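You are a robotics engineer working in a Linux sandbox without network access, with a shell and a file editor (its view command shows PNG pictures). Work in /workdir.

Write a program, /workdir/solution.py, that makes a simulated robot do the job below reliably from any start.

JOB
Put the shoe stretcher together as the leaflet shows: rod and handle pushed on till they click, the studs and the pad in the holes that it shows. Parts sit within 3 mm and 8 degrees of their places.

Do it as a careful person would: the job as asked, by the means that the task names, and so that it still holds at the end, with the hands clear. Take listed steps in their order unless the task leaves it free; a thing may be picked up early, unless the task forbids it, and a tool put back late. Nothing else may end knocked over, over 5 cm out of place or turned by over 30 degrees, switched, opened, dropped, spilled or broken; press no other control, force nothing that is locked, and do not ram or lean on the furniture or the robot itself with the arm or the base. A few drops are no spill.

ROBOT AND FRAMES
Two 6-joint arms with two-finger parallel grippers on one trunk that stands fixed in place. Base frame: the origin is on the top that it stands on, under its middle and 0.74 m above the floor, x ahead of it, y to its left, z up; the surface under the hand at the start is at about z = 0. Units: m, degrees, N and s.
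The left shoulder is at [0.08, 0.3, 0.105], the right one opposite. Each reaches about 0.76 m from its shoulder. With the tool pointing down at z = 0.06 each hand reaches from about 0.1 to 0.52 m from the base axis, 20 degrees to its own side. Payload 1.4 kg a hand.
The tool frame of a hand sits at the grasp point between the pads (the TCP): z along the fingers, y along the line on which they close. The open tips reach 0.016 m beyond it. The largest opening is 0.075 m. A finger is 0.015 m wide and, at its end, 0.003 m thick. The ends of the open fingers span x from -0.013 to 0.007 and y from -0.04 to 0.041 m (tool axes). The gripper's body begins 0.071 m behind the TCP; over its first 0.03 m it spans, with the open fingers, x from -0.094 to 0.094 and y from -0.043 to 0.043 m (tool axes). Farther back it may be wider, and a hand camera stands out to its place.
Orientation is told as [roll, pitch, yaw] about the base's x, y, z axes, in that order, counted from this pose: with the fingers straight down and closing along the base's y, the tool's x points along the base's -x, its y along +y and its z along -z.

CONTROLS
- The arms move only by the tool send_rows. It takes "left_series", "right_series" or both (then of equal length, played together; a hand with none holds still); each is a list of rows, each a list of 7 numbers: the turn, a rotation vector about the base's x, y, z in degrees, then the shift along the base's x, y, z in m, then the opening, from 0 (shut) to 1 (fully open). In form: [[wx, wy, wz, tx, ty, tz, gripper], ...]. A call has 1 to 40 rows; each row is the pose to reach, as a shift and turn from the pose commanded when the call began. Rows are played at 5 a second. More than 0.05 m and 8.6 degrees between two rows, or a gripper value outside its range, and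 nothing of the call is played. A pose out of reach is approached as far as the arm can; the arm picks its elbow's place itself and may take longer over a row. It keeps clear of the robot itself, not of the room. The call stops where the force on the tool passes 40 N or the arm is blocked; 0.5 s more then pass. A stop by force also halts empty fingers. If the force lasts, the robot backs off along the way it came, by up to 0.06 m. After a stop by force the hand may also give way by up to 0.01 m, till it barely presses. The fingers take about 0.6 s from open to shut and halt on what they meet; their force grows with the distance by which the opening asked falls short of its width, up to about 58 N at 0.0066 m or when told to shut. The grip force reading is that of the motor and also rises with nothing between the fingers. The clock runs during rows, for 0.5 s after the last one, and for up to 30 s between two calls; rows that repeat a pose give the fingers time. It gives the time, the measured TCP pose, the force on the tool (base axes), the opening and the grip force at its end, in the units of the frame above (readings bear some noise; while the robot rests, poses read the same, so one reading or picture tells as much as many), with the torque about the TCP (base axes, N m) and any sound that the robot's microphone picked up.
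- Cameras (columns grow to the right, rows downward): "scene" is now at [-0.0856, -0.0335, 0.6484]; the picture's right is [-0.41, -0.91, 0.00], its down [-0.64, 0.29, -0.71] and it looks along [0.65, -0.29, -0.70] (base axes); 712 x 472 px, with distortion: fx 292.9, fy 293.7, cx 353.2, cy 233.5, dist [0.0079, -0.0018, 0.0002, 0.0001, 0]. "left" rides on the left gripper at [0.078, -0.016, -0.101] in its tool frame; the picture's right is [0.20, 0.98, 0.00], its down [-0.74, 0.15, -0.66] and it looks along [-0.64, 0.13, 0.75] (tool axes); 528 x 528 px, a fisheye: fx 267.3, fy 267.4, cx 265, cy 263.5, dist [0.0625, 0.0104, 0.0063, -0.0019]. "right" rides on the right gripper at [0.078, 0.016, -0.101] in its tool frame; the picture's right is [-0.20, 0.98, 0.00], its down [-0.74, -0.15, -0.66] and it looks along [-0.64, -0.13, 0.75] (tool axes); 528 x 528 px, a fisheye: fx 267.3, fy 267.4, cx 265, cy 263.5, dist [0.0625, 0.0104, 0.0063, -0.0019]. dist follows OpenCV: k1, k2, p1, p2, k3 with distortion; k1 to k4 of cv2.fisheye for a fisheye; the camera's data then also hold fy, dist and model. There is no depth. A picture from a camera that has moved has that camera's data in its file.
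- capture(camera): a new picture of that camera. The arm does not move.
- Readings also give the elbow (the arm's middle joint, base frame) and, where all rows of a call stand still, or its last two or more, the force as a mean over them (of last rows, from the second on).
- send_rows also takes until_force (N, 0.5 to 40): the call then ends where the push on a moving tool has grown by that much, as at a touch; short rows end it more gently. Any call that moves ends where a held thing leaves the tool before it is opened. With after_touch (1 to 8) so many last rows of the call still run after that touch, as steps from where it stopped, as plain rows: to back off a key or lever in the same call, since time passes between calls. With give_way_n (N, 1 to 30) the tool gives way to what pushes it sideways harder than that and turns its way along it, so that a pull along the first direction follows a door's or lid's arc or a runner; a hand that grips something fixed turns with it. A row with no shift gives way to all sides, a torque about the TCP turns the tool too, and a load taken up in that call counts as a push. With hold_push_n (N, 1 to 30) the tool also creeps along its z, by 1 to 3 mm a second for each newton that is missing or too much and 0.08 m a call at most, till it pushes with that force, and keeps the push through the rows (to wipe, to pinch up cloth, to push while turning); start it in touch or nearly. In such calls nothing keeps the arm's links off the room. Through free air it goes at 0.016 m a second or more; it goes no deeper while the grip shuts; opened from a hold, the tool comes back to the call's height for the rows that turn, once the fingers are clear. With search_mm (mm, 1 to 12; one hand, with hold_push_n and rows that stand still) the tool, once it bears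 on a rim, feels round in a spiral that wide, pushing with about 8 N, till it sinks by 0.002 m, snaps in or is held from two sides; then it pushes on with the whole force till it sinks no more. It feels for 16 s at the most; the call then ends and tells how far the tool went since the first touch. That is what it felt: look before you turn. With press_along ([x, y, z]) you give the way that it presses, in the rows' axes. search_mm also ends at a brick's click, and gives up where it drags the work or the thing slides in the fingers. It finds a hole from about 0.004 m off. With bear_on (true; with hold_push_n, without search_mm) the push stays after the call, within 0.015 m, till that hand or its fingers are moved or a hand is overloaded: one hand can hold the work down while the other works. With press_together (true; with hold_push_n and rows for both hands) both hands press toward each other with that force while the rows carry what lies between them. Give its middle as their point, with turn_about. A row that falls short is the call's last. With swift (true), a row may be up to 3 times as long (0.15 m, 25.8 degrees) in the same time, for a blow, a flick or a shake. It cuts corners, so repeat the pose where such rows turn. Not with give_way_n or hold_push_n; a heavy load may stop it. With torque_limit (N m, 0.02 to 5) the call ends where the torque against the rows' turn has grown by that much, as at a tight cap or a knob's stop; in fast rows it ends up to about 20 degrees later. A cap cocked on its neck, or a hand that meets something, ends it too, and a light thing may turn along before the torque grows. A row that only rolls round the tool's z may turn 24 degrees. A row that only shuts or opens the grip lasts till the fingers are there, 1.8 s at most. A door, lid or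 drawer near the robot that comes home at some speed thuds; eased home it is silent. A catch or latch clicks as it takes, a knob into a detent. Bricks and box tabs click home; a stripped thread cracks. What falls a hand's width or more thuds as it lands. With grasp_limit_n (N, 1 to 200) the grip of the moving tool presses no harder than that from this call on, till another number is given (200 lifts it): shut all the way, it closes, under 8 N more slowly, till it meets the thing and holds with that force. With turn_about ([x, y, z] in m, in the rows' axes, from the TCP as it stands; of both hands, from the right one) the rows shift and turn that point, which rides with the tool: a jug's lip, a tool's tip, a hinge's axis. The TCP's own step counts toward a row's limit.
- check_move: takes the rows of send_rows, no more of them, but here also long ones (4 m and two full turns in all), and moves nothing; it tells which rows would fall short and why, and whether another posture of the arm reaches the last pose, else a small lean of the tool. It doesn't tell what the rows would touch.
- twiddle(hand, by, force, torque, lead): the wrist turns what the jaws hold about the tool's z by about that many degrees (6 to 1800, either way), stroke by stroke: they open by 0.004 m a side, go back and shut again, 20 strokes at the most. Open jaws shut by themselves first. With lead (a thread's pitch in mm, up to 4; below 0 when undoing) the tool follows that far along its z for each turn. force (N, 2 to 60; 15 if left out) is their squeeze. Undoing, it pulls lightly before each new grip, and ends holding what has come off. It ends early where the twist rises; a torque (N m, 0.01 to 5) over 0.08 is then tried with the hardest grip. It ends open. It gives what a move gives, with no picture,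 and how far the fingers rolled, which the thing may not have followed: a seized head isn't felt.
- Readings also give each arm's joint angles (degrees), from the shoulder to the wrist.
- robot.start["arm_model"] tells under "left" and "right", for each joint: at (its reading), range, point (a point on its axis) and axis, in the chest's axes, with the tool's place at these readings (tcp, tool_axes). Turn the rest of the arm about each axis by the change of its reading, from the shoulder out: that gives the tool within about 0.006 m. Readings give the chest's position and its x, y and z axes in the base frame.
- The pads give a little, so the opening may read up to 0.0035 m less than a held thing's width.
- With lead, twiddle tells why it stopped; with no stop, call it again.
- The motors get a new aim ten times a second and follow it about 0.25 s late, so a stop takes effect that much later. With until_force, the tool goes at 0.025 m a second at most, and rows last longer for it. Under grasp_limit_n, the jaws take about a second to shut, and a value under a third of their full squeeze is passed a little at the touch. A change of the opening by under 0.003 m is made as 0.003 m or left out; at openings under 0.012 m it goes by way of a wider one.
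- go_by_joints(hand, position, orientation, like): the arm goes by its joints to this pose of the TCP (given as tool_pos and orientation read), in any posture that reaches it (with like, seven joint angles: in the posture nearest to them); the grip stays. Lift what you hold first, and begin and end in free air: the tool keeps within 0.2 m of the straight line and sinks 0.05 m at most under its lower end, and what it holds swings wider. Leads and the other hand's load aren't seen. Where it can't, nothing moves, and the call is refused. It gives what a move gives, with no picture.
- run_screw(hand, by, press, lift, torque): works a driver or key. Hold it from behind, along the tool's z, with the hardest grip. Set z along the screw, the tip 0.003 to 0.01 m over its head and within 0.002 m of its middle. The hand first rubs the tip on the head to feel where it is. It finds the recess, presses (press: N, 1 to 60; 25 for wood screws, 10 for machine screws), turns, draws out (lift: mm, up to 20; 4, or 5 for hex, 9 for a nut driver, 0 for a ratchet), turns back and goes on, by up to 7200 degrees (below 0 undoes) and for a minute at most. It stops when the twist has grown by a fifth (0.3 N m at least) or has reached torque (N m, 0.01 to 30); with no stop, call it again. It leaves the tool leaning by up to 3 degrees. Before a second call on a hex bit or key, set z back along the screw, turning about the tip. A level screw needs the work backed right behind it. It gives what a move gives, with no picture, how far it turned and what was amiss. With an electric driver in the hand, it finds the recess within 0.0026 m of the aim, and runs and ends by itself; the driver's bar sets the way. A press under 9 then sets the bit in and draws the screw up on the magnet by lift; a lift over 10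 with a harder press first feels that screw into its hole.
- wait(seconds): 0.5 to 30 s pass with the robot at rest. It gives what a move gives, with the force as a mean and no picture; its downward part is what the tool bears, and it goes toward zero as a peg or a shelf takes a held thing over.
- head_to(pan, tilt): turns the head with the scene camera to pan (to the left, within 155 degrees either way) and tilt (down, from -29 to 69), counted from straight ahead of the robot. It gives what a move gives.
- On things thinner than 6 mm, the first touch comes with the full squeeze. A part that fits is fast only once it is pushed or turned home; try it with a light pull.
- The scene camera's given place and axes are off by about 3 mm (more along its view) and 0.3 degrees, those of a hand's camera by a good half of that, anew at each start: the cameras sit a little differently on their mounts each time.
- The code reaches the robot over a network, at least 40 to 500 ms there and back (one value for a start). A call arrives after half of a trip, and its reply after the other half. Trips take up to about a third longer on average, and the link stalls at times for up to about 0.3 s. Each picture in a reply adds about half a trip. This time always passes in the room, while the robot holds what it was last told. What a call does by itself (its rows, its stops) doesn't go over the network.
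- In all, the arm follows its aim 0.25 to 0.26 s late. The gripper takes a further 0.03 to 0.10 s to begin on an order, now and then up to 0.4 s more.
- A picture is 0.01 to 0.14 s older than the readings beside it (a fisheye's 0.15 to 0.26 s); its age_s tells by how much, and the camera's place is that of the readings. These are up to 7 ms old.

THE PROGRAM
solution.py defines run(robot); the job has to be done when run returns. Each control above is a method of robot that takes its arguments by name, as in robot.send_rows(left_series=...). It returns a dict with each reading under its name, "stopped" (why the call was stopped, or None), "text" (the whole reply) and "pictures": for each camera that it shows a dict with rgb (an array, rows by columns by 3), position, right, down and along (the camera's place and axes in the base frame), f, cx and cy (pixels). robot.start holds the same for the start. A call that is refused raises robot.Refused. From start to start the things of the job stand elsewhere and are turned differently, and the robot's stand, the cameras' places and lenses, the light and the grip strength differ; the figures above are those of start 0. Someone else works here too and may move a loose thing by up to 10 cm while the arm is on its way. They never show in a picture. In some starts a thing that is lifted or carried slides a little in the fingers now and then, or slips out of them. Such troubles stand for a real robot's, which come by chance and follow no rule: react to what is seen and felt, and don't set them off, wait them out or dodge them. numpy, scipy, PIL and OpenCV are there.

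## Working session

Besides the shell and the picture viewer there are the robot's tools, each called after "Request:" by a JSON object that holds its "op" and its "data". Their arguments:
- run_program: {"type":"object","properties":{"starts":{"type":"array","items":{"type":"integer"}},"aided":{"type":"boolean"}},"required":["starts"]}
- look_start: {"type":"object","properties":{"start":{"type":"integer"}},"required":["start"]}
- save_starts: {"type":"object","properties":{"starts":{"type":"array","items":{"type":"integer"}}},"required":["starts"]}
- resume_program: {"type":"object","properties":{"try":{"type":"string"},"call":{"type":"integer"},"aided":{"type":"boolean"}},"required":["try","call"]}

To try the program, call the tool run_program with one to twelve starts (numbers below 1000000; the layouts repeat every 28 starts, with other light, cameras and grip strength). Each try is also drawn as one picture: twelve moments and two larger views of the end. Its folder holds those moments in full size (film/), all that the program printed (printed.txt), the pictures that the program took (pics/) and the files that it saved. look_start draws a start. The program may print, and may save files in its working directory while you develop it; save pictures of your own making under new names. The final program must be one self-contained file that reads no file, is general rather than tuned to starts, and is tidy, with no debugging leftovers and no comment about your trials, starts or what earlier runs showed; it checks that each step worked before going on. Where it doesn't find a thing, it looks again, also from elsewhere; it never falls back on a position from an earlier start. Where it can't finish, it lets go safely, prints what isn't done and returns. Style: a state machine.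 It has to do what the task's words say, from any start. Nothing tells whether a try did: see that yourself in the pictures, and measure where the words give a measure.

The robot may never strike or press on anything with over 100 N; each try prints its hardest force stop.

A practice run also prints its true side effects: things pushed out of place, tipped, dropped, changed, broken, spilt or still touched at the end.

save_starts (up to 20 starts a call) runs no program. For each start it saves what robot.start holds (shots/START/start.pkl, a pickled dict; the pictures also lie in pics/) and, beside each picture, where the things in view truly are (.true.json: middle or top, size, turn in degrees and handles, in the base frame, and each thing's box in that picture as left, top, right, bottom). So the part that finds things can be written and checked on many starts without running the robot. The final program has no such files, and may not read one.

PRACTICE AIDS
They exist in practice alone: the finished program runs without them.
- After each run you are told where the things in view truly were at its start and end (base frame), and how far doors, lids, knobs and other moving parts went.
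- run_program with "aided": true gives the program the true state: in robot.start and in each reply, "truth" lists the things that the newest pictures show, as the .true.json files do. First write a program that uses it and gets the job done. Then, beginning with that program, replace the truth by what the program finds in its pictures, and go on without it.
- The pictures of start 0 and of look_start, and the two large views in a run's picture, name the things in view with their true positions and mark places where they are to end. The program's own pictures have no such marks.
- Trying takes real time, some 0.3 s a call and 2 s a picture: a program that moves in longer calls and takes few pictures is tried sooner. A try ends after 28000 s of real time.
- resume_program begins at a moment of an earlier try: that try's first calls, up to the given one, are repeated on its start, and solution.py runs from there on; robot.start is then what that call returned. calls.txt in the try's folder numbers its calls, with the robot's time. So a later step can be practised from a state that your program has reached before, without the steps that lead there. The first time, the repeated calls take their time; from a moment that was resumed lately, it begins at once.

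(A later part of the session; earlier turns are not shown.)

```bash
cd /workdir && cat dev/hooks.py dev/load.py dev/build.py dev/m.py dev/t19.py dev/t22.py dev/t23.py dev/t25.py; ls runs shots/6 shots/6/pics
```

```text
# ---- dev hooks
import pickle, time, os, sys, traceback
np.set_printoptions(suppress=True, linewidth=200, precision=1)
DEV = dict(n=0, calls=0, truth=[], save=True)
TRUE_NAME = dict(toe='toe block', heel='heel block', rod='stretcher rod', spacer='spacer', handle='handle', pad='instep pad', stud1='stud', stud2='stud', stud3='stud', rack='rack')
CENTRE = dict(toe=(-.076, 0, -.002), heel=(.0273, 0, -.001), rod=(.0715, 0, 0), spacer=(.02, 0, 0), handle=(.0165, 0, 0), pad=(-.0005, 0, 0), stud1=(-.001, 0, 0), stud2=(-.001, 0, 0), stud3=(-.001, 0, 0), rack=(0, 0, .012))
def true_centre(w, name):
    c = carry(w.pose(name), CENTRE[name])
    t = [np.array(x['centre']) for x in DEV['truth'] if TRUE_NAME[name] in x['name']]
    return (c, min(t, key=lambda p: np.linalg.norm(p - c))) if t else (c, None)
def truth_err(w, name, ref='toe'):
    c, t = true_centre(w, name)
    if t is None: return 'n/a'
    R = w.pose('toe')[:3, :3]
    return str((c - t) @ R * 1e3)
def overlay(w, pic, k=2):
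    im = cv2.resize(np.ascontiguousarray(pic.raw[..., ::-1].astype(np.uint8)), None, fx=k, fy=k, interpolation=cv2.INTER_CUBIC)
    cam = w.camera_pose(pic)
    for o in w.outlines(pic, [b.name for b in w.known()] + ['left', 'right']):
        off, sure = w.measure(pic, o, np.zeros((len(o.points), len(w.cov))), 2.5)
        for p, a, s in zip(pic.pixels(carry(inverse(cam), o.points)), off, sure):
            cv2.circle(im, tuple(int(round(v * k + (k - 1) / 2)) for v in p), 1 if k > 1 else 0, (0, 255, 0) if s > 0 and abs(a) < 1 else (0, 255, 255) if s > 0 else (255, 128, 0) if s < 0 else (0, 0, 255), -1)
    return im[::-1, ::-1] if pic.fisheye else im
class Spy:
    def __init__(s, robot):
        s.r = robot; s.start = robot.start; s.Refused = robot.Refused
        DEV['truth'] = robot.start.get('truth', [])
    def __getattr__(s, name):
        def f(**k):
            DEV['calls'] += 1
            r = getattr(s.r, name)(**k)
            if r.get('truth'): DEV['truth'] = r['truth']; DEV['truth_call'] = DEV['calls']
            if name != 'capture':
                odd = [l for l in r['text'].splitlines() if not l.startswith(('clock', 'left_', 'right_', 'chest', 'head', 'truth', 'left joints allow', 'right joints allow'))]
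                if odd or r['stopped']: print('   [%d] %s stopped=%s %s' % (DEV['calls'], name, r['stopped'], ' | '.join(odd)[:400]), [k for k in r if not k.startswith(('left_', 'right_', 'chest', 'head', 'clock', 'text', 'stopped', 'pictures', 'truth'))])
            else: DEV['last_capture'] = r
            return r
        return f
_look = Job.look
def look(self, camera, *a, **k):
    before = pickle.dumps((self.world.snapshot(), dict(self.world.joints), dict(self.world.opening), dict(self.world.colours)))
    r = _look(self, camera, *a, **k)
    DEV['n'] += 1
    print('  look %d [%d] %s' % (DEV['n'], DEV['calls'], camera), ' '.join('%s %.2f/%d' % (n, *v) for n, v in r.items() if v[1] > 5))
    if DEV['save']:
        cv2.imwrite('o%03d.jpg' % DEV['n'], overlay(self.world, self.picture), [1, 85])
        pickle.dump(dict(before=before, after=self.world.snapshot(), joints=dict(self.world.joints), mount=self.world.mount, camera=camera, reply=DEV['last_capture']), open('p%03d.pkl' % DEV['n'], 'wb'))
    return r
Job.look = look
def checkpoint(job, tag):
    w = job.world
    state = dict(snap=w.snapshot(), joints=w.joints, opening=w.opening, mount=w.mount, colours=w.colours, mr=w.mount_readings,
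                 rig={k: v for k, v in job.rig.__dict__.items() if k not in ('robot', 'world', 'reply')},
                 job={k: v for k, v in job.__dict__.items() if k not in ('rig', 'world', 'picture') and not callable(v)}, calls=DEV['calls'], n=DEV['n'])
    pickle.dump(state, open('ck_%s.pkl' % tag, 'wb'))
    print('CHECKPOINT', tag, 'call', DEV['calls'])
def resumed(robot, path):
    state = pickle.load(open(path, 'rb'))
    spy = Spy(robot)
    spy.start = dict(robot.start, pictures=pickle.load(open('/workdir/shots/0/start.pkl', 'rb'))['pictures'])
    first = pickle.load(open('/workdir/shots/0/start.pkl', 'rb'))
    spy.start = dict(first, **{k: v for k, v in spy.start.items() if k != 'pictures'})
    job = Job(spy); w = job.world
    w.restore(state['snap']); w.joints, w.opening, w.mount, w.colours = state['joints'], state['opening'], state['mount'], state['colours']
    w.mount_readings = state['mr']
    job.rig.__dict__.update(state['rig']); job.__dict__.update(state['job'])
    DEV.update(calls=state['calls'], n=state['n'])
    return job
import sys,glob,pickle,json,time,os
sys.path.insert(0,'/workdir/dev')
for _f in sorted(glob.glob('/workdir/src/[a-f]*.py'),key=lambda f:f.replace('b_','b1_').replace('c_','c1_')): exec(compile(open(_f).read(),_f,'exec'))
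from common import pk,bgr,mont,lab,crop,get
from common import load as load_start
np.set_printoptions(suppress=True,linewidth=200,precision=2)
def overlay(w,pic,names=None,k=2,show=('rack',)):
    im=cv2.resize(np.ascontiguousarray(pic.raw[...,::-1].astype(np.uint8)),None,fx=k,fy=k,interpolation=cv2.INTER_CUBIC)
    cam=w.camera_pose(pic)
    for o in w.outlines(pic,names or [b.name for b in w.known()]+['left','right']):
        off,sure=w.measure(pic,o,np.zeros((len(o.points),len(w.cov))),2.5)
        for p,a,s in zip(pic.pixels(carry(inverse(cam),o.points)),off,sure):
            cv2.circle(im,tuple(int(round(v*k+(k-1)/2)) for v in p),1 if k>1 else 0,(0,255,0) if s>0 and abs(a)<1 else (0,255,255) if s>0 else (255,128,0) if s<0 else (0,0,255),-1)
    for n,so,P in w.placed_solids(pic.camera):
        if so.colour is None and n in show:
            for p in pic.pixels(carry(inverse(cam)@P,so.outline(carry(inverse(P),cam[:3,3]),.008)[0])):cv2.circle(im,tuple(int(round(v*k+(k-1)/2)) for v in p),0,(255,0,255),-1)
    return im[::-1,::-1] if pic.fisheye else im
UP=frame(EZ,-EX,(0,0,0))
def seed(w,truth):
    b=get(truth,'board');w.place('board',None,shift(*b['centre'][:2],.009)@turn(EZ*b['yaw']*DEG),[0,0,.5*DEG,3*MM,3*MM,0])
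    flat=[.1*DEG,.1*DEG,1*DEG,1*MM,1*MM,.1*MM]
    w.place('rack','board',shift(0,-.09,0),flat);w.place('toe','board',shift(-.069,.0405,.024),flat)
    h=get(truth,'heel');w.place('heel',None,shift(*h['centre'][:2],.033)@turn(EZ*h['yaw']*DEG)@shift(-.0275,0,0),[0]*6);w.attach('heel','board');w.place('heel','board',w.bodies['heel'].local,np.array(flat)*[1,1,2,2,2,1])
    s=[.5*DEG]*3+[1*MM,1*MM,.5*MM]
    w.place('rod','rack',shift(-.0865,-.009,.024),s);w.place('spacer','rack',shift(.115,-.009,.026),s);w.place('handle','rack',shift(.222,.015,.025),s)
    for i,u in enumerate((-.26,-.212,-.164)):w.place('stud%d'%(i+1),'rack',shift(u,-.03,.0235)@UP,s)
    w.place('pad','rack',shift(-.235,.03,.0235)@UP,s)
import sys,glob
order=sorted(glob.glob('/workdir/src/[a-f]*.py'),key=lambda f:f.replace('b_','b1_').replace('c_','c1_'))
text=''.join(open(f).read() for f in order)
for extra in sys.argv[1:]:
    text+='\n\n'+open('/workdir/dev/'+extra+'.py').read()
open('/workdir/solution.py','w').write(text)
compile(text,'solution.py','exec')
print(len(text.splitlines()),'lines')
import sys,glob,cv2,numpy as np
sys.path.insert(0,'/workdir/dev')
from common import mont,lab
run=glob.glob('/workdir/runs/%03d_*'%int(sys.argv[1]))[0]
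ids=[int(a) for a in sys.argv[2:]]
n=1 if len(ids)==1 else 2 if len(ids)<=4 else 3 if len(ids)<=9 else 4
size={1:1056,2:800,3:560,4:420}[n]
ims=[]
for i in ids:
    im=cv2.imread(run+'/o%03d.jpg'%i);k=size/im.shape[1]
    ims.append(lab(cv2.resize(im,None,fx=k,fy=k,interpolation=cv2.INTER_AREA),i))
mont(ims,n,'/workdir/v/a.png')
exec(open('dev/load.py').read())
def truth_world(s):
    d,t=load_start(s)
    for c in ('left','right'):
        for x in json.load(open(f'shots/{s}/pics/000_{c}.true.json'))['things']:
            if not get(t,x['name']): t.append(x)
    w=World(d)
    if not get(t,'heel'): print(s,'no heel');return None
    seed(w,t);l=get(t,'leaflet')
    if l: w.place('leaflet',None,shift(*l['centre'][:2],0)@turn(EZ*l['yaw']*DEG),[0]*6)
    return w
def describe(w,side,tool):
    q=w.joints_for(side,tool);z=tool[:3,2]
    return 'tilt%3.0f q%s'%(math.acos(-z[2])/DEG,np.round(q/DEG).astype(int))
if __name__=='__main__':
  for s in map(int,sys.argv[1:]) if sys.argv[1:] else range(28):
    w=truth_world(s)
    if w is None: continue
    B=w.pose('board');t0=time.time()
    print('==',s,'yaw %.0f'%(heading(B[:3,0])/DEG),'heel rel yaw %.0f'%(heading(w.relative('heel','board')[:3,0])/DEG))
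    for side in SIDES:
        ig=(OTHER[side],OTHER[side]+' arm')
        h=plan_hold(w,side,ig)
        row=['hold '+('%.1f'%h[0] if h else '-')]
        snap=w.snapshot()
        for n in PARTS:
            p=plan_mount(w,side,n,ig)
            row.append(n+' '+('%.1f'%p[0] if p else '-'))
            if p and len(sys.argv)>1: print('   ',side,n,describe(w,side,p[1]),describe(w,side,p[2]))
            w.place(n,'toe',PARTS[n].seat,[0]*6)
        w.restore(snap)
        if h and len(sys.argv)>1: print('   ',side,'hold',describe(w,side,h[1]))
        print('  ',side,' '.join(row),'t %.1f'%(time.time()-t0))
exec(open('/workdir/dev/load.py').read())
for s in range(28):
    d,t=load_start(s)
    b=get(t,'board');B=shift(*b['centre'][:2],.009)@turn(EZ*b['yaw']*DEG)
    h=get(t,'heel');toe=get(t,'toe');lf=get(t,'leaflet')
    hh=carry(inverse(B),h['centre']) if h else None
    print(s,'board',np.round(b['centre'][:2],3),round(b['yaw']),'toe',np.round(toe['centre'][:2],3) if toe else None,'heel',np.round(h['centre'][:2],3) if h else None,np.round(hh[:2],3) if h else None,round((h['yaw']-b['yaw']+180)%360-180) if h else None,'L',np.round(d['left_tool_pos'],2),'R',np.round(d['right_tool_pos'],2))
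exec(open('/workdir/dev/load.py').read())
def world_at(f,when='after'):
    p=pk(f);d,_=load_start(0);w=World(d)
    snap,joints,opening,colours=pickle.loads(p['before'])
    w.restore(p['after'] if when=='after' else snap);w.joints=p['joints'];w.opening=opening;w.colours=colours;w.mount=p['mount']
    pic=Picture(p['camera'],p['reply']['pictures'][p['camera']]);w.balance(pic)
    return w,pic,p
if __name__=='__main__':
    ims=[]
    for f in sys.argv[1:]:
        r,i=f.split(':')
        w,pic,p=world_at(glob.glob('runs/%03d_*'%int(r))[0]+'/p%03d.pkl'%int(i))
        cam=w.camera_pose(pic);R=w.pose('rod');eye=carry(inverse(R),cam[:3,3]);n=unit(np.cross(EX,eye*[0,1,1]))
        xs=np.arange(-.01,.155,.00015);ys=np.arange(-.012,.012,.00015)
        P=xs[None,:,None]*EX+ys[:,None,None]*n
        im=sample(pic.raw,pic.pixels(carry(inverse(cam)@R,P)))[...,::-1].clip(0,255)
        im=np.ascontiguousarray((255*(im/255)**.8).astype(np.uint8))
        for y in (-.004,.004):
            for x in range(0,1100,20): cv2.circle(im,(x,int((y+.012)/.00015)),1,(0,0,255),-1)
        cv2.line(im,(int(.153/.00015),0),(int(.153/.00015),40),(0,0,255))
        ims.append(lab(im,f))
    mont(ims,1)
exec(open('/workdir/dev/t23.py').read().split("if __name__")[0])
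ims=[]
for f in sys.argv[2:]:
    r,i=f.split(':')
    w,pic,p=world_at(glob.glob('runs/%03d_*'%int(r))[0]+'/p%03d.pkl'%int(i))
    cam=w.camera_pose(pic);name=sys.argv[1]
    c=carry(w.pose(name),SHAPES[name][0].centre);r=SHAPES[name][0].radius*1.25
    if f=='17:68': c=c+w.pose('toe')[:3,0]*.056
    V=frame(np.cross(c-cam[:3,3],EZ),c-cam[:3,3],c)
    g=np.linspace(-r,r,520);P=carry(V,np.stack([*np.meshgrid(g,g),np.zeros((520,520))],-1))
    im=sample(pic.raw,pic.pixels(carry(inverse(cam),P)))[...,::-1].clip(0,255)
    ims.append(lab((255*(im/255)**.8).astype(np.uint8),f))
mont(ims,3)
runs:
003_start2
004_start2
005_start2
006_start2
007_start0
008_start0
009_start0
010_start6
011_start6
012_start6
013_start6
014_start6
015_start6
016_start6
017_start6
018_start6
019_start6

shots/6:
pics
start.pkl

shots/6/pics:
000_left.json
000_left.png
000_left.true.json
000_right.json
000_right.png
000_right.true.json
000_scene.json
000_scene.png
000_scene.true.json
```

View /workdir/start0/pics/000_scene.png

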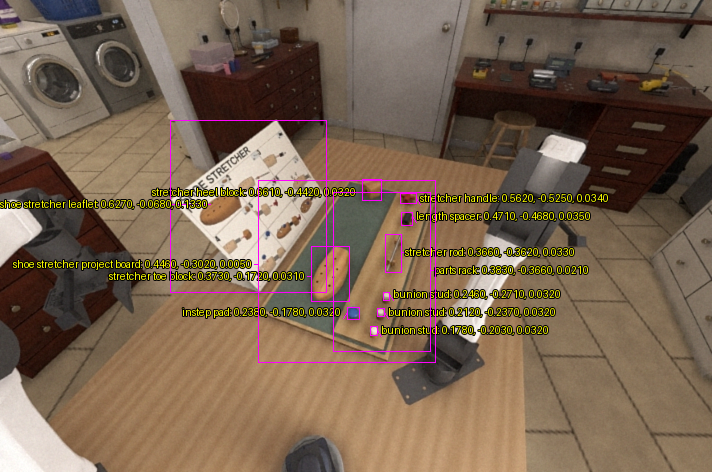

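```bash
cd /workdir && python3 dev/t22.py; cat dev/common.py; cat shots/6/pics/000_scene.true.json | head -c 2500; ls runs/017_start6 | head -30; tail -60 runs/017_start6/printed.txt | cut -c1-260
```

```text
0 board [ 0.45 -0.3 ] -45 toe [ 0.37 -0.17] heel [ 0.66 -0.44] [0.25 0.05] -35 L [0.4  0.3  0.12] R [ 0.19 -0.63  0.12]
1 board [ 0.43 -0.17] -50 toe [ 0.37 -0.04] heel [ 0.64 -0.33] [0.26 0.06] -158 L [0.4  0.3  0.12] R [ 0.4  -0.3   0.12]
2 board [ 0.35 -0.22] -47 toe [ 0.28 -0.09] heel [ 0.6  -0.36] [0.28 0.09] 178 L [0.4  0.3  0.12] R [ 0.4  -0.3   0.12]
3 board [ 0.3  -0.35] -90 toe [ 0.34 -0.21] heel [ 0.35 -0.63] [0.28 0.05] -73 L [0.4  0.3  0.11] R [ 0.4  -0.3   0.12]
4 board [0.5  0.05] 0 toe [0.36 0.09] heel [0.72 0.12] [0.22 0.07] -45 L [0.3  0.24 0.13] R [ 0.4  -0.3   0.13]
5 board [ 0.39 -0.11] -45 toe [0.32 0.02] heel [ 0.61 -0.28] [0.28 0.04] -48 L [0.39 0.22 0.15] R [ 0.4  -0.3   0.12]
6 board [ 0.42 -0.21] -45 toe [ 0.35 -0.08] heel [ 0.65 -0.31] [0.23 0.09] 54 L [0.4  0.3  0.11] R [ 0.4  -0.3   0.12]
7 board [0.49 0.02] -7 toe [0.35 0.07] heel [0.78 0.07] [0.28 0.08] -129 L [0.39 0.22 0.14] R [ 0.4  -0.3   0.12]
8 board [ 0.46 -0.18] -45 toe [ 0.38 -0.05] heel [ 0.69 -0.32] [0.27 0.06] -110 L [0.4  0.3  0.12] R [ 0.4  -0.3   0.12]
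9 board [ 0.47 -0.32] -44 toe [ 0.39 -0.19] heel [ 0.69 -0.41] [0.22 0.09] -164 L [0.4  0.3  0.12] R [ 0.19 -0.63  0.12]
10 board [ 0.39 -0.18] -45 toe [ 0.32 -0.05] heel [ 0.59 -0.33] [0.26 0.03] 112 L [0.4  0.3  0.12] R [ 0.4  -0.3   0.12]
11 board [ 0.42 -0.2 ] -45 toe [ 0.35 -0.07] heel [ 0.67 -0.34] [0.27 0.08] -154 L [0.4  0.3  0.12] R [ 0.4  -0.3   0.13]
12 board [0.5  0.05] 0 toe [0.36 0.09] heel [0.73 0.09] [0.23 0.04] 0 L [0.39 0.22 0.13] R [ 0.4  -0.3   0.12]
13 board [ 0.39 -0.25] -47 toe [ 0.32 -0.12] heel [ 0.63 -0.4 ] [0.27 0.08] -46 L [0.39 0.3  0.12] R [ 0.4  -0.3   0.12]
14 board [0.48 0.02] -7 toe [0.34 0.07] heel [0.74 0.08] [0.25 0.1 ] 172 L [0.39 0.22 0.12] R [ 0.4  -0.3   0.12]
15 board [ 0.39 -0.24] -44 toe [ 0.31 -0.11] heel [ 0.59 -0.42] [0.27 0.02] 85 L [0.4  0.3  0.11] R [ 0.4  -0.3   0.12]
16 board [ 0.41 -0.19] -44 toe [ 0.33 -0.07] heel [ 0.69 -0.32] [0.29 0.11] 53 L [0.4  0.3  0.11] R [ 0.4  -0.3   0.12]
17 board [ 0.3  -0.34] -90 toe [ 0.34 -0.2 ] heel [ 0.4  -0.58] [0.24 0.1 ] -69 L [0.4  0.3  0.11] R [ 0.4  -0.3   0.12]
18 board [ 0.39 -0.25] -45 toe [ 0.32 -0.12] heel [ 0.61 -0.34] [0.22 0.09] -60 L [0.4  0.3  0.11] R [ 0.4  -0.3   0.12]
19 board [ 0.42 -0.28] -45 toe [ 0.35 -0.15] heel [ 0.63 -0.39] [0.22 0.07] -95 L [0.4  0.3  0.12] R [ 0.19 -0.63  0.12]
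20 board [0.4  0.05] 0 toe [0.26 0.09] heel [0.68 0.17] [0.28 0.12] 76 L [0.38 0.22 0.13] R [ 0.39 -0.3   0.13]
21 board [ 0.45 -0.31] -44 toe [ 0.38 -0.18] heel [ 0.66 -0.48] [0.27 0.03] -171 L [0.4  0.3  0.12] R [ 0.4  -0.3   0.12]
22 board [ 0.38 -0.25] -48 toe [ 0.31 -0.11] heel [ 0.61 -0.37] [0.25 0.1 ] -32 L [0.4  0.3  0.12] R [ 0.4  -0.3   0.12]
23 board [ 0.46 -0.19] -48 toe [ 0.4  -0.06] heel [ 0.66 -0.38] [0.27 0.02] 98 L [0.4  0.3  0.12] R [ 0.4  -0.3   0.12]
24 board [ 0.3  -0.35] -90 toe [ 0.34 -0.21] heel [ 0.37 -0.61] [0.26 0.07] 20 L [0.4  0.3  0.11] R [ 0.4  -0.3   0.12]
25 board [0.4  0.05] 0 toe [0.26 0.09] heel [0.69 0.13] [0.29 0.08] 128 L [0.39 0.22 0.13] R [ 0.4  -0.3   0.13]
26 board [ 0.45 -0.32] -46 toe [ 0.38 -0.19] heel [ 0.69 -0.44] [0.25 0.09] 173 L [0.39 0.3  0.12] R [ 0.19 -0.63  0.12]
27 board [0.4  0.05] 0 toe [0.26 0.09] heel [0.67 0.11] [0.27 0.06] 158 L [0.39 0.22 0.13] R [ 0.4  -0.3   0.13]
import json,pickle,numpy as np,cv2
def project(cam,P):
    P=np.asarray(P,float).reshape(-1,3)-np.asarray(cam['position'])
    x=P@np.asarray(cam['right']);y=P@np.asarray(cam['down']);z=P@np.asarray(cam['along'])
    k=cam['dist']
    if cam['model']=='fisheye':
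        r=np.hypot(x,y);th=np.arctan2(r,z);t2=th*th
        td=th*(1+t2*(k[0]+t2*(k[1]+t2*(k[2]+t2*k[3]))))
        s=td/np.maximum(r,1e-12);a=x*s;b=y*s
    else:
        a=x/z;b=y/z;r2=a*a+b*b;d=1+r2*(k[0]+r2*(k[1]+r2*k[4]))
        a,b=a*d+2*k[2]*a*b+k[3]*(r2+2*a*a),b*d+k[2]*(r2+2*b*b)+2*k[3]*a*b
    return np.c_[cam['f']*a+cam['cx'],cam['fy']*b+cam['cy']]
def warp(cam,img,O,U,V,ur,vr,res):
    u=np.arange(ur[0],ur[1],res);v=np.arange(vr[0],vr[1],res)
    uu,vv=np.meshgrid(u,v)
    P=np.asarray(O)+uu[...,None]*np.asarray(U)+vv[...,None]*np.asarray(V)
    px=project(cam,P).reshape(len(v),len(u),2).astype(np.float32)
    return cv2.remap(img,px[...,0],px[...,1],cv2.INTER_CUBIC)
def load(s):
    d=pickle.load(open(f'shots/{s}/start.pkl','rb'))
    t=json.load(open(f'shots/{s}/pics/000_scene.true.json'))['things']
    return d,t
def get(t,n): 
    r=[x for x in t if n in x['name']]
    return r[0] if r else None
def pk(f): return pickle.load(open(f,'rb'))
def bgr(c): return np.ascontiguousarray(c['rgb'][...,::-1])
def mont(ims,n,f='v/a.png'):
    h=max(i.shape[0] for i in ims);w=max(i.shape[1] for i in ims)
    ims=[cv2.copyMakeBorder(i if i.ndim==3 else cv2.cvtColor(i,cv2.COLOR_GRAY2BGR),0,h-i.shape[0],0,w-i.shape[1],cv2.BORDER_CONSTANT) for i in ims]
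    while len(ims)%n: ims.append(np.zeros_like(ims[0]))
    cv2.imwrite(f,np.vstack([np.hstack(ims[i:i+n]) for i in range(0,len(ims),n)]))
def lab(im,t):
    im=np.ascontiguousarray(im);cv2.putText(im,str(t),(3,15),0,.5,(0,255,255),1);return im
def crop(im,x0,y0,x1,y1,k=3):
    return cv2.resize(im[y0:y1,x0:x1],None,fx=k,fy=k,interpolation=cv2.INTER_CUBIC)
{"time_s": 0.0, "things": [{"name": "stretcher toe block", "centre": [0.351, -0.082, 0.031], "size": [0.044, 0.078, 0.152], "yaw": 127.0, "tilt": 90, "foot_top_z": [0.009, 0.053], "box": [228, 222, 269, 288]}, {"name": "length spacer", "centre": [0.45, -0.378, 0.035], "size": [0.04, 0.024, 0.024], "yaw": -45.0, "tilt": 5, "foot_top_z": [0.022, 0.048], "box": [321, 166, 332, 182]}, {"name": "stretcher heel block", "centre": [0.65, -0.306, 0.032], "size": [0.055, 0.052, 0.046], "yaw": 9.0, "tilt": 0, "foot_top_z": [0.009, 0.055], "box": [258, 137, 282, 162]}, {"name": "bunion stud", "centre": [0.156, -0.113, 0.032], "size": [0.016, 0.016, 0.025], "yaw": -45.0, "tilt": 0, "foot_top_z": [0.019, 0.044], "box": [299, 304, 307, 313]}, {"name": "bunion stud", "centre": [0.19, -0.147, 0.032], "size": [0.016, 0.016, 0.025], "yaw": -45.0, "tilt": 0, "foot_top_z": [0.019, 0.044], "box": [304, 283, 312, 292]}, {"name": "bunion stud", "centre": [0.223, -0.181, 0.032], "size": [0.016, 0.016, 0.025], "yaw": -45.0, "tilt": 0, "foot_top_z": [0.019, 0.044], "box": [309, 264, 316, 271]}, {"name": "instep pad", "centre": [0.216, -0.088, 0.032], "size": [0.028, 0.028, 0.025], "yaw": -45.0, "tilt": 0, "foot_top_z": [0.019, 0.044], "box": [270, 287, 285, 301]}, {"name": "stretcher rod", "centre": [0.344, -0.272, 0.033], "size": [0.016, 0.016, 0.143], "yaw": -135.0, "tilt": 90, "foot_top_z": [0.024, 0.042], "box": [309, 194, 323, 240]}, {"name":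 "parts rack", "centre": [0.361, -0.276, 0.021], "size": [0.57, 0.12, 0.024], "yaw": -45.0, "tilt": 0, "foot_top_z": [0.009, 0.033], "box": [259, 145, 348, 327]}, {"name": "shoe stretcher project board", "centre": [0.424, -0.212, 0.005], "size": [0.6, 0.33, 0.009], "yaw": -45.0, "tilt": 0, "foot_top_z": [0.0, 0.009], "box": [168, 138, 352, 337]}, {"name": "shoe stretcher leaflet", "centre": [0.611, -0.002, 0.133], "size": [0.42, 0.193, 0.265], "yaw": -45.0, "tilt": 0, "foot_top_z": [0.0, 0.265], "box": [10, 71, 239, 285]}]}calls.txt
ck_aligned.pkl
ck_aligned2.pkl
ck_entered.pkl
ck_heel.pkl
film
film.png
o040.jpg
o041.jpg
o042.jpg
o043.jpg
o044.jpg
o045.jpg
o046.jpg
o047.jpg
o048.jpg
o049.jpg
o050.jpg
o051.jpg
o052.jpg
o053.jpg
o054.jpg
o055.jpg
o056.jpg
o057.jpg
o058.jpg
o059.jpg
o060.jpg
o061.jpg
o062.jpg
  look 60 [146] right board 0.99/83 rack 0.02/63 leaflet 1.00/47 toe 0.00/64 heel 0.70/108 rod 0.19/62 spacer 0.33/69 handle 0.95/19
pushed at [45.7  2.5  3.1] tilt [-3.8  7.8] err [-2.1 -5.5  1.1] toe [10.2 -3.1 -1.4] toe on board [-87.6  37.9  23.5] -4.0 F [7.5, -6.9, -1.1] [-2.0, 1.6, 13.0]
[{'centre': [0.467, -0.216, 0.037], 'yaw': -52.0, 'tilt': 5, 'foot_top_z': [0.012, 0.063]}] [{'centre': [0.33, -0.061, 0.032], 'yaw': -48.0, 'tilt': 89, 'foot_top_z': [0.009, 0.055]}]
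  look 61 [149] right board 1.00/104 rack 0.00/76 leaflet 0.86/59 toe 0.74/68 heel 0.10/115 spacer 0.78/40 handle 0.94/31 right 0.89/112
released at [ 0.6 -0.3  0.1] tilt [0.  0.2] err [-56.4  -6.   -0.2] toe [ 2.2 -5.4 -0.7] toe on board [-95.5  37.7  23.4] -2.8 F [0.8, -1.4, -1.0] [-2.6, 2.0, 13.0]
[{'centre': [0.469, -0.216, 0.032], 'yaw': -52.0, 'tilt': 0, 'foot_top_z': [0.009, 0.055]}] [{'centre': [0.33, -0.061, 0.031], 'yaw': 133.0, 'tilt': 90, 'foot_top_z': [0.009, 0.053]}]
CHECKPOINT heel call 149
  look 62 [152] right board 0.55/157 rack 0.82/88 handle 0.99/89 right 1.00/111
  look 63 [154] right board 0.48/153 rack 0.42/88 handle 0.98/101 right 1.00/111
  look 64 [156] right board 0.58/108 rack 0.44/84 handle 0.98/109 right 1.00/111
  look 65 [158] right board 1.00/64 rack 0.46/80 handle 1.00/89 right 1.00/111
   approach miss [-1.3  0.  -0.2] [-0.2 -0.4 -0. ]
  look 66 [160] right board 1.00/63 rack 0.47/80 handle 1.00/87 right 1.00/111
   approach miss [ 0.8 -0.5 -0. ] [0.  0.2 0.2]
   closed 0.053 50.1
  look 67 [163] right board 0.48/143 rack 0.36/98 handle 1.00/107
picked [-1.  -8.2  0. ] [{'centre': [0.538, -0.434, 0.056], 'yaw': 169.0, 'tilt': 91, 'foot_top_z': [0.046, 0.065]}]
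  look 68 [165] right board 0.99/114 rack 0.00/74 leaflet 1.00/49 heel 0.10/111 rod 0.00/24 handle 1.00/105
 at [45.8  2.9 31.6] tilt [0.3 0.1] err [ 1.  -5.9  0.1] toe [ 0.1 -5.2 -0.6] toe on board [-97.6  37.7  23.4] -2.9 F [-1.4, -0.8, 0.7] [-0.9, 1.9, 12.0]
  look 69 [167] right board 0.86/104 rack 0.00/72 leaflet 1.00/47 heel 0.19/64 rod 0.00/17 handle 0.70/105
 at [46.5  5.8 26.2] tilt [-1.1  5.3] err [-0.  -5.1 -3.3] toe [-0.7 -6.4 -0.5] toe on board [-97.8  37.3  23.6] -2.9 F [-2.6, -1.1, 7.6] [-0.6, 0.7, 12.3]
[{'centre': [0.493, -0.236, 0.064], 'yaw': 62.0, 'tilt': 91, 'foot_top_z': [0.053, 0.075]}]
  look 70 [169] right board 1.00/85 rack 0.06/63 leaflet 0.97/39 heel 0.04/85 spacer 0.00/11
 at [ 26.6  -1.2 -15.3] tilt [-0.5 -1.3] err n/a toe [-0.7 -6.5 -0.5] toe on board [-97.8  37.3  23.7] -2.9 F [1.0, -0.5, 3.9] [-1.3, 0.8, 11.8]
[]
  look 71 [171] right board 1.00/87 rack 0.02/66 leaflet 1.00/43 heel 0.01/93 spacer 0.00/45
 at [ 14.7  -5.  -10.7] tilt [ 0.8 -3.1] err n/a toe [-0.7 -6.5 -0.5] toe on board [-97.8  37.3  23.7] -2.8 F [-1.3, -0.6, -0.4] [-1.0, 1.1, 12.7]
[]
CHECKPOINT aligned2 call 171
  look 72 [173] right board 0.99/91 rack 0.01/69 leaflet 1.00/44 heel 0.17/88 spacer 0.63/62
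0.012 at [10.1 -8.  -6.2] tilt [-0.5 -0.7] err [-4.  -5.9 -9.2] toe [ 0.2 -4.9 -0.7] toe on board [-96.8  39.5  23.6] -2.3 F [2.7, -0.8, 0.7] [-1.6, 1.0, 12.0]
[{'centre': [0.465, -0.219, 0.036], 'yaw': 133.0, 'tilt': 143, 'foot_top_z': [0.017, 0.055]}] [{'centre': [0.331, -0.061, 0.031], 'yaw': -144.0, 'tilt': 90, 'foot_top_z': [0.009, 0.053]}]
  look 73 [175] right board 1.00/93 rack 0.03/70 leaflet 1.00/48 heel 0.71/112 spacer 0.65/51
0 at [ -5.3 -10.   -3.6] tilt [-0.8  0.5] err [-5.2 -5.  -9.7] toe [ 5.8 -2.1 -0.2] toe on board [-90.3  43.2  23.8] -2.0 F [2.2, -2.4, -0.1] [-1.5, 1.7, 12.8]
[{'centre': [0.461, -0.212, 0.039], 'yaw': 133.0, 'tilt': 142, 'foot_top_z': [0.02, 0.058]}] [{'centre': [0.332, -0.061, 0.031], 'yaw': -150.0, 'tilt': 90, 'foot_top_z': [0.009, 0.053]}]
CHECKPOINT entered call 175
3 right [-0.9  0.3 -0.3] [ 0.1  0.2 -0.1] [5.2 0.  0.3] left [0.9 1.4 0.6] [ 0.2 -0.2  0.2] [-3.1  0.3 13.7]
6 right [-2.1  0.6 -0.7] [ 0.1  0.4 -0. ] [ 6.3 -1.2  0.6] left [1.5 2.3 0.9] [ 0.4 -0.4  0.3] [-9.1  0.4 14.4]
9 right [-3.4  0.6 -1. ] [0.1 0.7 0.1] [ 9.6 -1.9  0.7] left [2.4 2.5 1.4] [ 0.6 -0.6  0.4] [-10.4   1.   12.3]
12 right [-4.4  1.9 -1.1] [ 0.2  1.  -0.1] [11.9 -2.6  1.2] left [3.2 4.1 2.1] [ 0.7 -0.8  0.5] [-14.6   1.1  13.2]
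15 right [-5.4  2.9 -1.3] [ 0.5  1.1 -0. ] [13.6  0.3  1.1] left [3.9 4.9 2.2] [ 0.9 -0.9  0.6] [-17.2   1.   12.6]
18 right [-6.1  3.4 -1.4] [ 0.6  1.3 -0.2] [18.   0.3  1.3] left [4.9 5.6 2.6] [ 1.  -1.2  0.6] [-19.4   1.3  13. ]
21 right [-7.3  4.5 -1.8] [ 1.   1.5 -0.2] [20.6 -0.9  1.5] left [6.2 6.1 3.2] [ 1.2 -1.5  0.8] [-22.3   1.5  10.8]
24 right [-8.2  4.6 -2. ] [ 1.2  1.6 -0.1] [23.   1.   1.1] left [6.9 6.9 3.9] [ 1.4 -1.7  0.8] [-23.9   0.3  12.4]
27 right [-9.3  5.2 -2. ] [ 1.3  1.8 -0.1] [25.3  0.9  1.7] left [8.5 7.2 4.3] [ 1.5 -2.1  1.3] [-27.1   0.1  11.1]
   [185] send_rows stopped=stopped in row 4 (left hand): the arm was blocked (hand on something outside); the commanded pose is now the measured one stops so far: 1 | stopped in row 4 (left hand): the arm was blocked (hand on something outside); the commanded 
Traceback (most recent call last):
  File "solution.py", line 1474, in run
    push(job, 'right', 'handle', 33)
    ~~~~^^^^^^^^^^^^^^^^^^^^^^^^^^^^
  File "solution.py", line 1446, in push
    rig.play({s: [aims(k)[s] for k in fs] for s in SIDES})
    ~~~~~~~~^^^^^^^^^^^^^^^^^^^^^^^^^^^^^^^^^^^^^^^^^^^^^^
  File "solution.py", line 1007, in play
    raise Trouble(f"a move was stopped: {self.reply['stopped']}")
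<run_path>.Trouble: a move was stopped: stopped in row 4 (left hand): the arm was blocked (hand on something outside); the commanded pose is now the measured one
```

```bash
cd /workdir && python3 dev/m.py 17 44 47 50 53 56 59 62 65 68; head -50 runs/017_start6/printed.txt | cut -c1-250
```

```text
  look 40 [100] right board 0.97/146 rack 0.00/24 leaflet 0.96/54 heel 0.64/96 handle 0.95/37 right 1.00/111
  look 41 [102] right board 0.98/147 rack 0.00/19 leaflet 0.98/54 heel 0.57/102 handle 0.84/19 right 1.00/111
  look 42 [104] right board 0.99/147 rack 0.00/13 leaflet 0.60/47 heel 0.61/116 right 1.00/111
  look 43 [106] right board 0.99/139 leaflet 0.33/40 heel 0.44/132 right 0.98/101
   approach miss [-1.2  0.3  0.7] [ 0.2 -0.3 -0.1]
  look 44 [108] right board 0.99/139 leaflet 0.23/39 heel 0.47/133 right 0.94/96
   approach miss [-0.1  1.3  2.1] [ 0.   0.2 -0.1]
  look 45 [110] right board 0.99/137 leaflet 0.26/38 heel 0.50/132 right 0.95/102
   approach miss [1.1 0.2 1.4] [-0.1  0.3 -0. ]
  look 46 [112] right board 0.99/136 leaflet 0.23/39 heel 0.54/131 right 0.96/107
   approach miss [ 1.6 -0.8  0.6] [ 0.   0.1 -0. ]
   closed 0.0513 50.0
  look 47 [115] right board 0.99/144 rack 0.00/10 leaflet 0.98/60 heel 0.59/123
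picked [ 1.1 -8.5 -0.3] [{'centre': [0.648, -0.307, 0.059], 'yaw': 9.0, 'tilt': 1, 'foot_top_z': [0.035, 0.082]}]
  look 48 [117] left board 0.99/134 rack 0.09/56 leaflet 0.64/42 toe 1.00/115 heel 0.90/40 handle 1.00/11 stud1 1.00/19 stud2 0.82/22 stud3 0.77/26 pad 1.00/42 left 0.93/104
  look 49 [119] left board 0.94/140 rack 0.05/57 leaflet 0.50/42 toe 0.96/121 heel 0.86/42 handle 1.00/8 stud1 1.00/20 stud2 0.83/23 stud3 0.69/13 pad 1.00/45 left 0.91/104
  look 50 [121] left board 0.98/138 rack 0.00/48 leaflet 0.13/39 toe 0.80/123 heel 0.77/44 handle 0.71/7 stud1 0.95/21 stud2 0.75/24 pad 0.94/48 left 0.96/104
  look 51 [123] left board 0.99/134 rack 0.18/33 leaflet 0.07/28 toe 0.61/129 heel 0.76/33 handle 0.50/8 stud1 0.60/10 stud2 0.48/23 pad 0.90/51 left 0.92/104
   approach miss [0.4 0.  0.5] [-0.  -0.   0.1]
  look 52 [127] left board 0.98/132 rack 0.03/30 leaflet 0.06/17 toe 0.53/99 heel 0.82/33 stud1 0.45/11 stud2 0.55/20 pad 0.92/51
  look 53 [129] right board 1.00/85 rack 0.00/70 leaflet 1.00/49 heel 0.62/123 rod 0.48/110
 at [97.7 -2.7 19.8] tilt [ 0.3 -0.8] err [-0.1 -6.7  1.3] toe [ 0.5 -5.1 -0.8] toe on board [-82.1  39.7  22.9] -1.0 F [3.2, 0.1, 0.0] [0.1, -0.8, 11.2]
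  look 54 [131] right board 1.00/109 rack 0.00/67 leaflet 1.00/49 heel 0.61/110 rod 0.48/75 spacer 1.00/25
 at [87.3 -1.9  3.3] tilt [-0.2  0.6] err [ 0.4 -6.2  0.6] toe [ 0.9 -5.  -0.8] toe on board [-81.8  39.9  22.8] -0.9 F [0.0, -0.1, 1.2] [0.5, -1.4, 11.9]
[{'centre': [0.503, -0.244, 0.033], 'yaw': -46.0, 'tilt': 2, 'foot_top_z': [0.009, 0.057]}]
  look 55 [133] right board 1.00/109 rack 0.00/66 leaflet 1.00/51 heel 0.59/111 rod 0.38/71 spacer 1.00/42
 at [84.9  0.7  2.8] tilt [-0.4  1.1] err [-0.2 -5.8  0.3] toe [ 0.5 -5.  -0.8] toe on board [-82.1  39.9  22.8] -0.9 F [0.1, -0.9, 1.0] [0.1, -1.2, 11.3]
[{'centre': [0.503, -0.241, 0.033], 'yaw': -46.0, 'tilt': 1, 'foot_top_z': [0.009, 0.056]}]
  look 56 [135] right board 1.00/110 rack 0.03/64 leaflet 1.00/52 heel 0.59/111 rod 0.40/70 spacer 1.00/47
 at [84.1  1.5  2.9] tilt [-0.2  1. ] err [-0.5 -5.6  0.3] toe [ 0.4 -5.  -0.8] toe on board [-82.2  40.   22.8] -0.9 F [-0.1, -0.3, 1.2] [0.2, -0.5, 11.1]
[{'centre': [0.503, -0.24, 0.033], 'yaw': -46.0, 'tilt': 1, 'foot_top_z': [0.009, 0.056]}]
CHECKPOINT aligned call 135
  look 57 [137] right board 1.00/108 rack 0.02/66 leaflet 1.00/54 heel 0.58/108 rod 0.30/113 spacer 0.89/37
0.066 at [75.1  6.6  2.2] tilt [2.2 1.3] err [-1.2 -6.1  1. ] toe [ 0.4 -0.1 -0.7] toe on board [-85.   41.1  22.9] -3.8 F [-0.8, -1.7, 0.0] [-0.3, -0.6, 11.8]
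[{'centre': [0.496, -0.232, 0.032], 'yaw': -46.0, 'tilt': 1, 'foot_top_z': [0.009, 0.056]}] [{'centre': [0.338, -0.07, 0.031], 'yaw': -71.0, 'tilt': 90, 'foot_top_z': [0.009, 0.053]}]
  look 58 [139] right board 0.86/85 rack 0.00/66 leaflet 1.00/47 heel 0.62/108 rod 0.47/88 spacer 0.30/50 handle 0.94/17
0.04 at [69.2  7.5  2.8] tilt [-1.9  5.7] err [-2.  -6.1  1. ] toe [ 5.1 -0.9 -0.6] toe on board [-85.5  39.5  23. ] -4.6 F [3.4, -5.6, -2.1] [0.1, 0.1, 12.2]
[{'centre': [0.489, -0.231, 0.035], 'yaw': -51.0, 'tilt': 4, 'foot_top_z': [0.01, 0.06]}] [{'centre': [0.335, -0.066, 0.031], 'yaw': -47.0, 'tilt': 90, 'foot_top_z': [0.009, 0.053]}]
  look 59 [141] right board 0.99/83 rack 0.02/63 leaflet 1.00/47 toe 0.00/61 heel 0.69/109 rod 0.05/64 spacer 0.32/69 handle 1.00/17
0 at [46.4  3.9  4.2] tilt [-3.6  8.3] err [-3.2 -6.   0.9] toe [10.3 -2.8 -1.6] toe on board [-86.1  37.5  23.2] -4.4 F [9.1, -7.5, 0.6] [-2.2, 0.9, 14.4]
[{'centre': [0.47, -0.218, 0.038], 'yaw': -53.0, 'tilt': 6, 'foot_top_z': [0.012, 0.064]}] [{'centre': [0.331, -0.062, 0.032], 'yaw': -49.0, 'tilt': 89, 'foot_top_z': [0.009, 0.055]}]
3 right [-2.2 -0.1 -0. ] [0.  0.3 0.2] [12.8  1.6 -0.5] left [0.2 1.  0.6] [0.1 0.  0.2] [-3.8 -1.2 13.9]
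6 right [-3.4 -0.3 -0.8] [-0.1  0.5  0.3] [15.1 -1.2 -0.5] left [0.9 1.7 1. ] [ 0.3 -0.1  0.3] [-11.    0.6  14.1]
9 right [-4.6 -0.5 -1. ] [-0.2  0.8  0.5] [17.3  0.3  0.3] left [1.2 2.7 1.4] [ 0.4 -0.2  0.4] [-12.5  -0.1  12.2]
0 right [-2.5 -0.6 -0.1] [-0.1  0.5  0.3] [10.1  1.3 -1.1] left [-1.2 -0.2  0. ] [-0.1  0.5  0. ] [-2.6 -0.5 13. ]
  look 60 [146] right board 0.99/83 rack 0.02/63 leaflet 1.00/47 toe 0.00/64 heel 0.70/108 rod 0.19/62 spacer 0.33/69 handle 0.95/19
pushed at [45.7  2.5  3.1] tilt [-3.8  7.8] err [-2.1 -5.5  1.1] toe [10.2 -3.1 -1.4] toe on board [-87.6  37.9  23.5] -4.0 F [7.5, -6.9, -1.1] [-2.0, 1.6, 13.0]
[{'centre': [0.467, -0.216, 0.037], 'yaw': -52.0, 'tilt': 5, 'foot_top_z': [0.012, 0.063]}] [{'centre': [0.33, -0.061, 0.032], 'yaw': -48.0, 'tilt': 89, 'foot_top_z': [0.009, 0.055]}]
  look 61 [149] right board 1.00/104 rack 0.00/76 leaflet 0.86/59 toe 0.74/68 heel 0.10/115 spacer 0.78/40 handle 0.94/31 right 0.89/112
released at [ 0.6 -0.3  0.1] tilt [0.  0.2] err [-56.4  -6.   -0.2] toe [ 2.2 -5.4 -0.7] toe on board [-95.5  37.7  23.4] -2.8 F [0.8, -1.4, -1.0] [-2.6, 2.0, 13.0]
```

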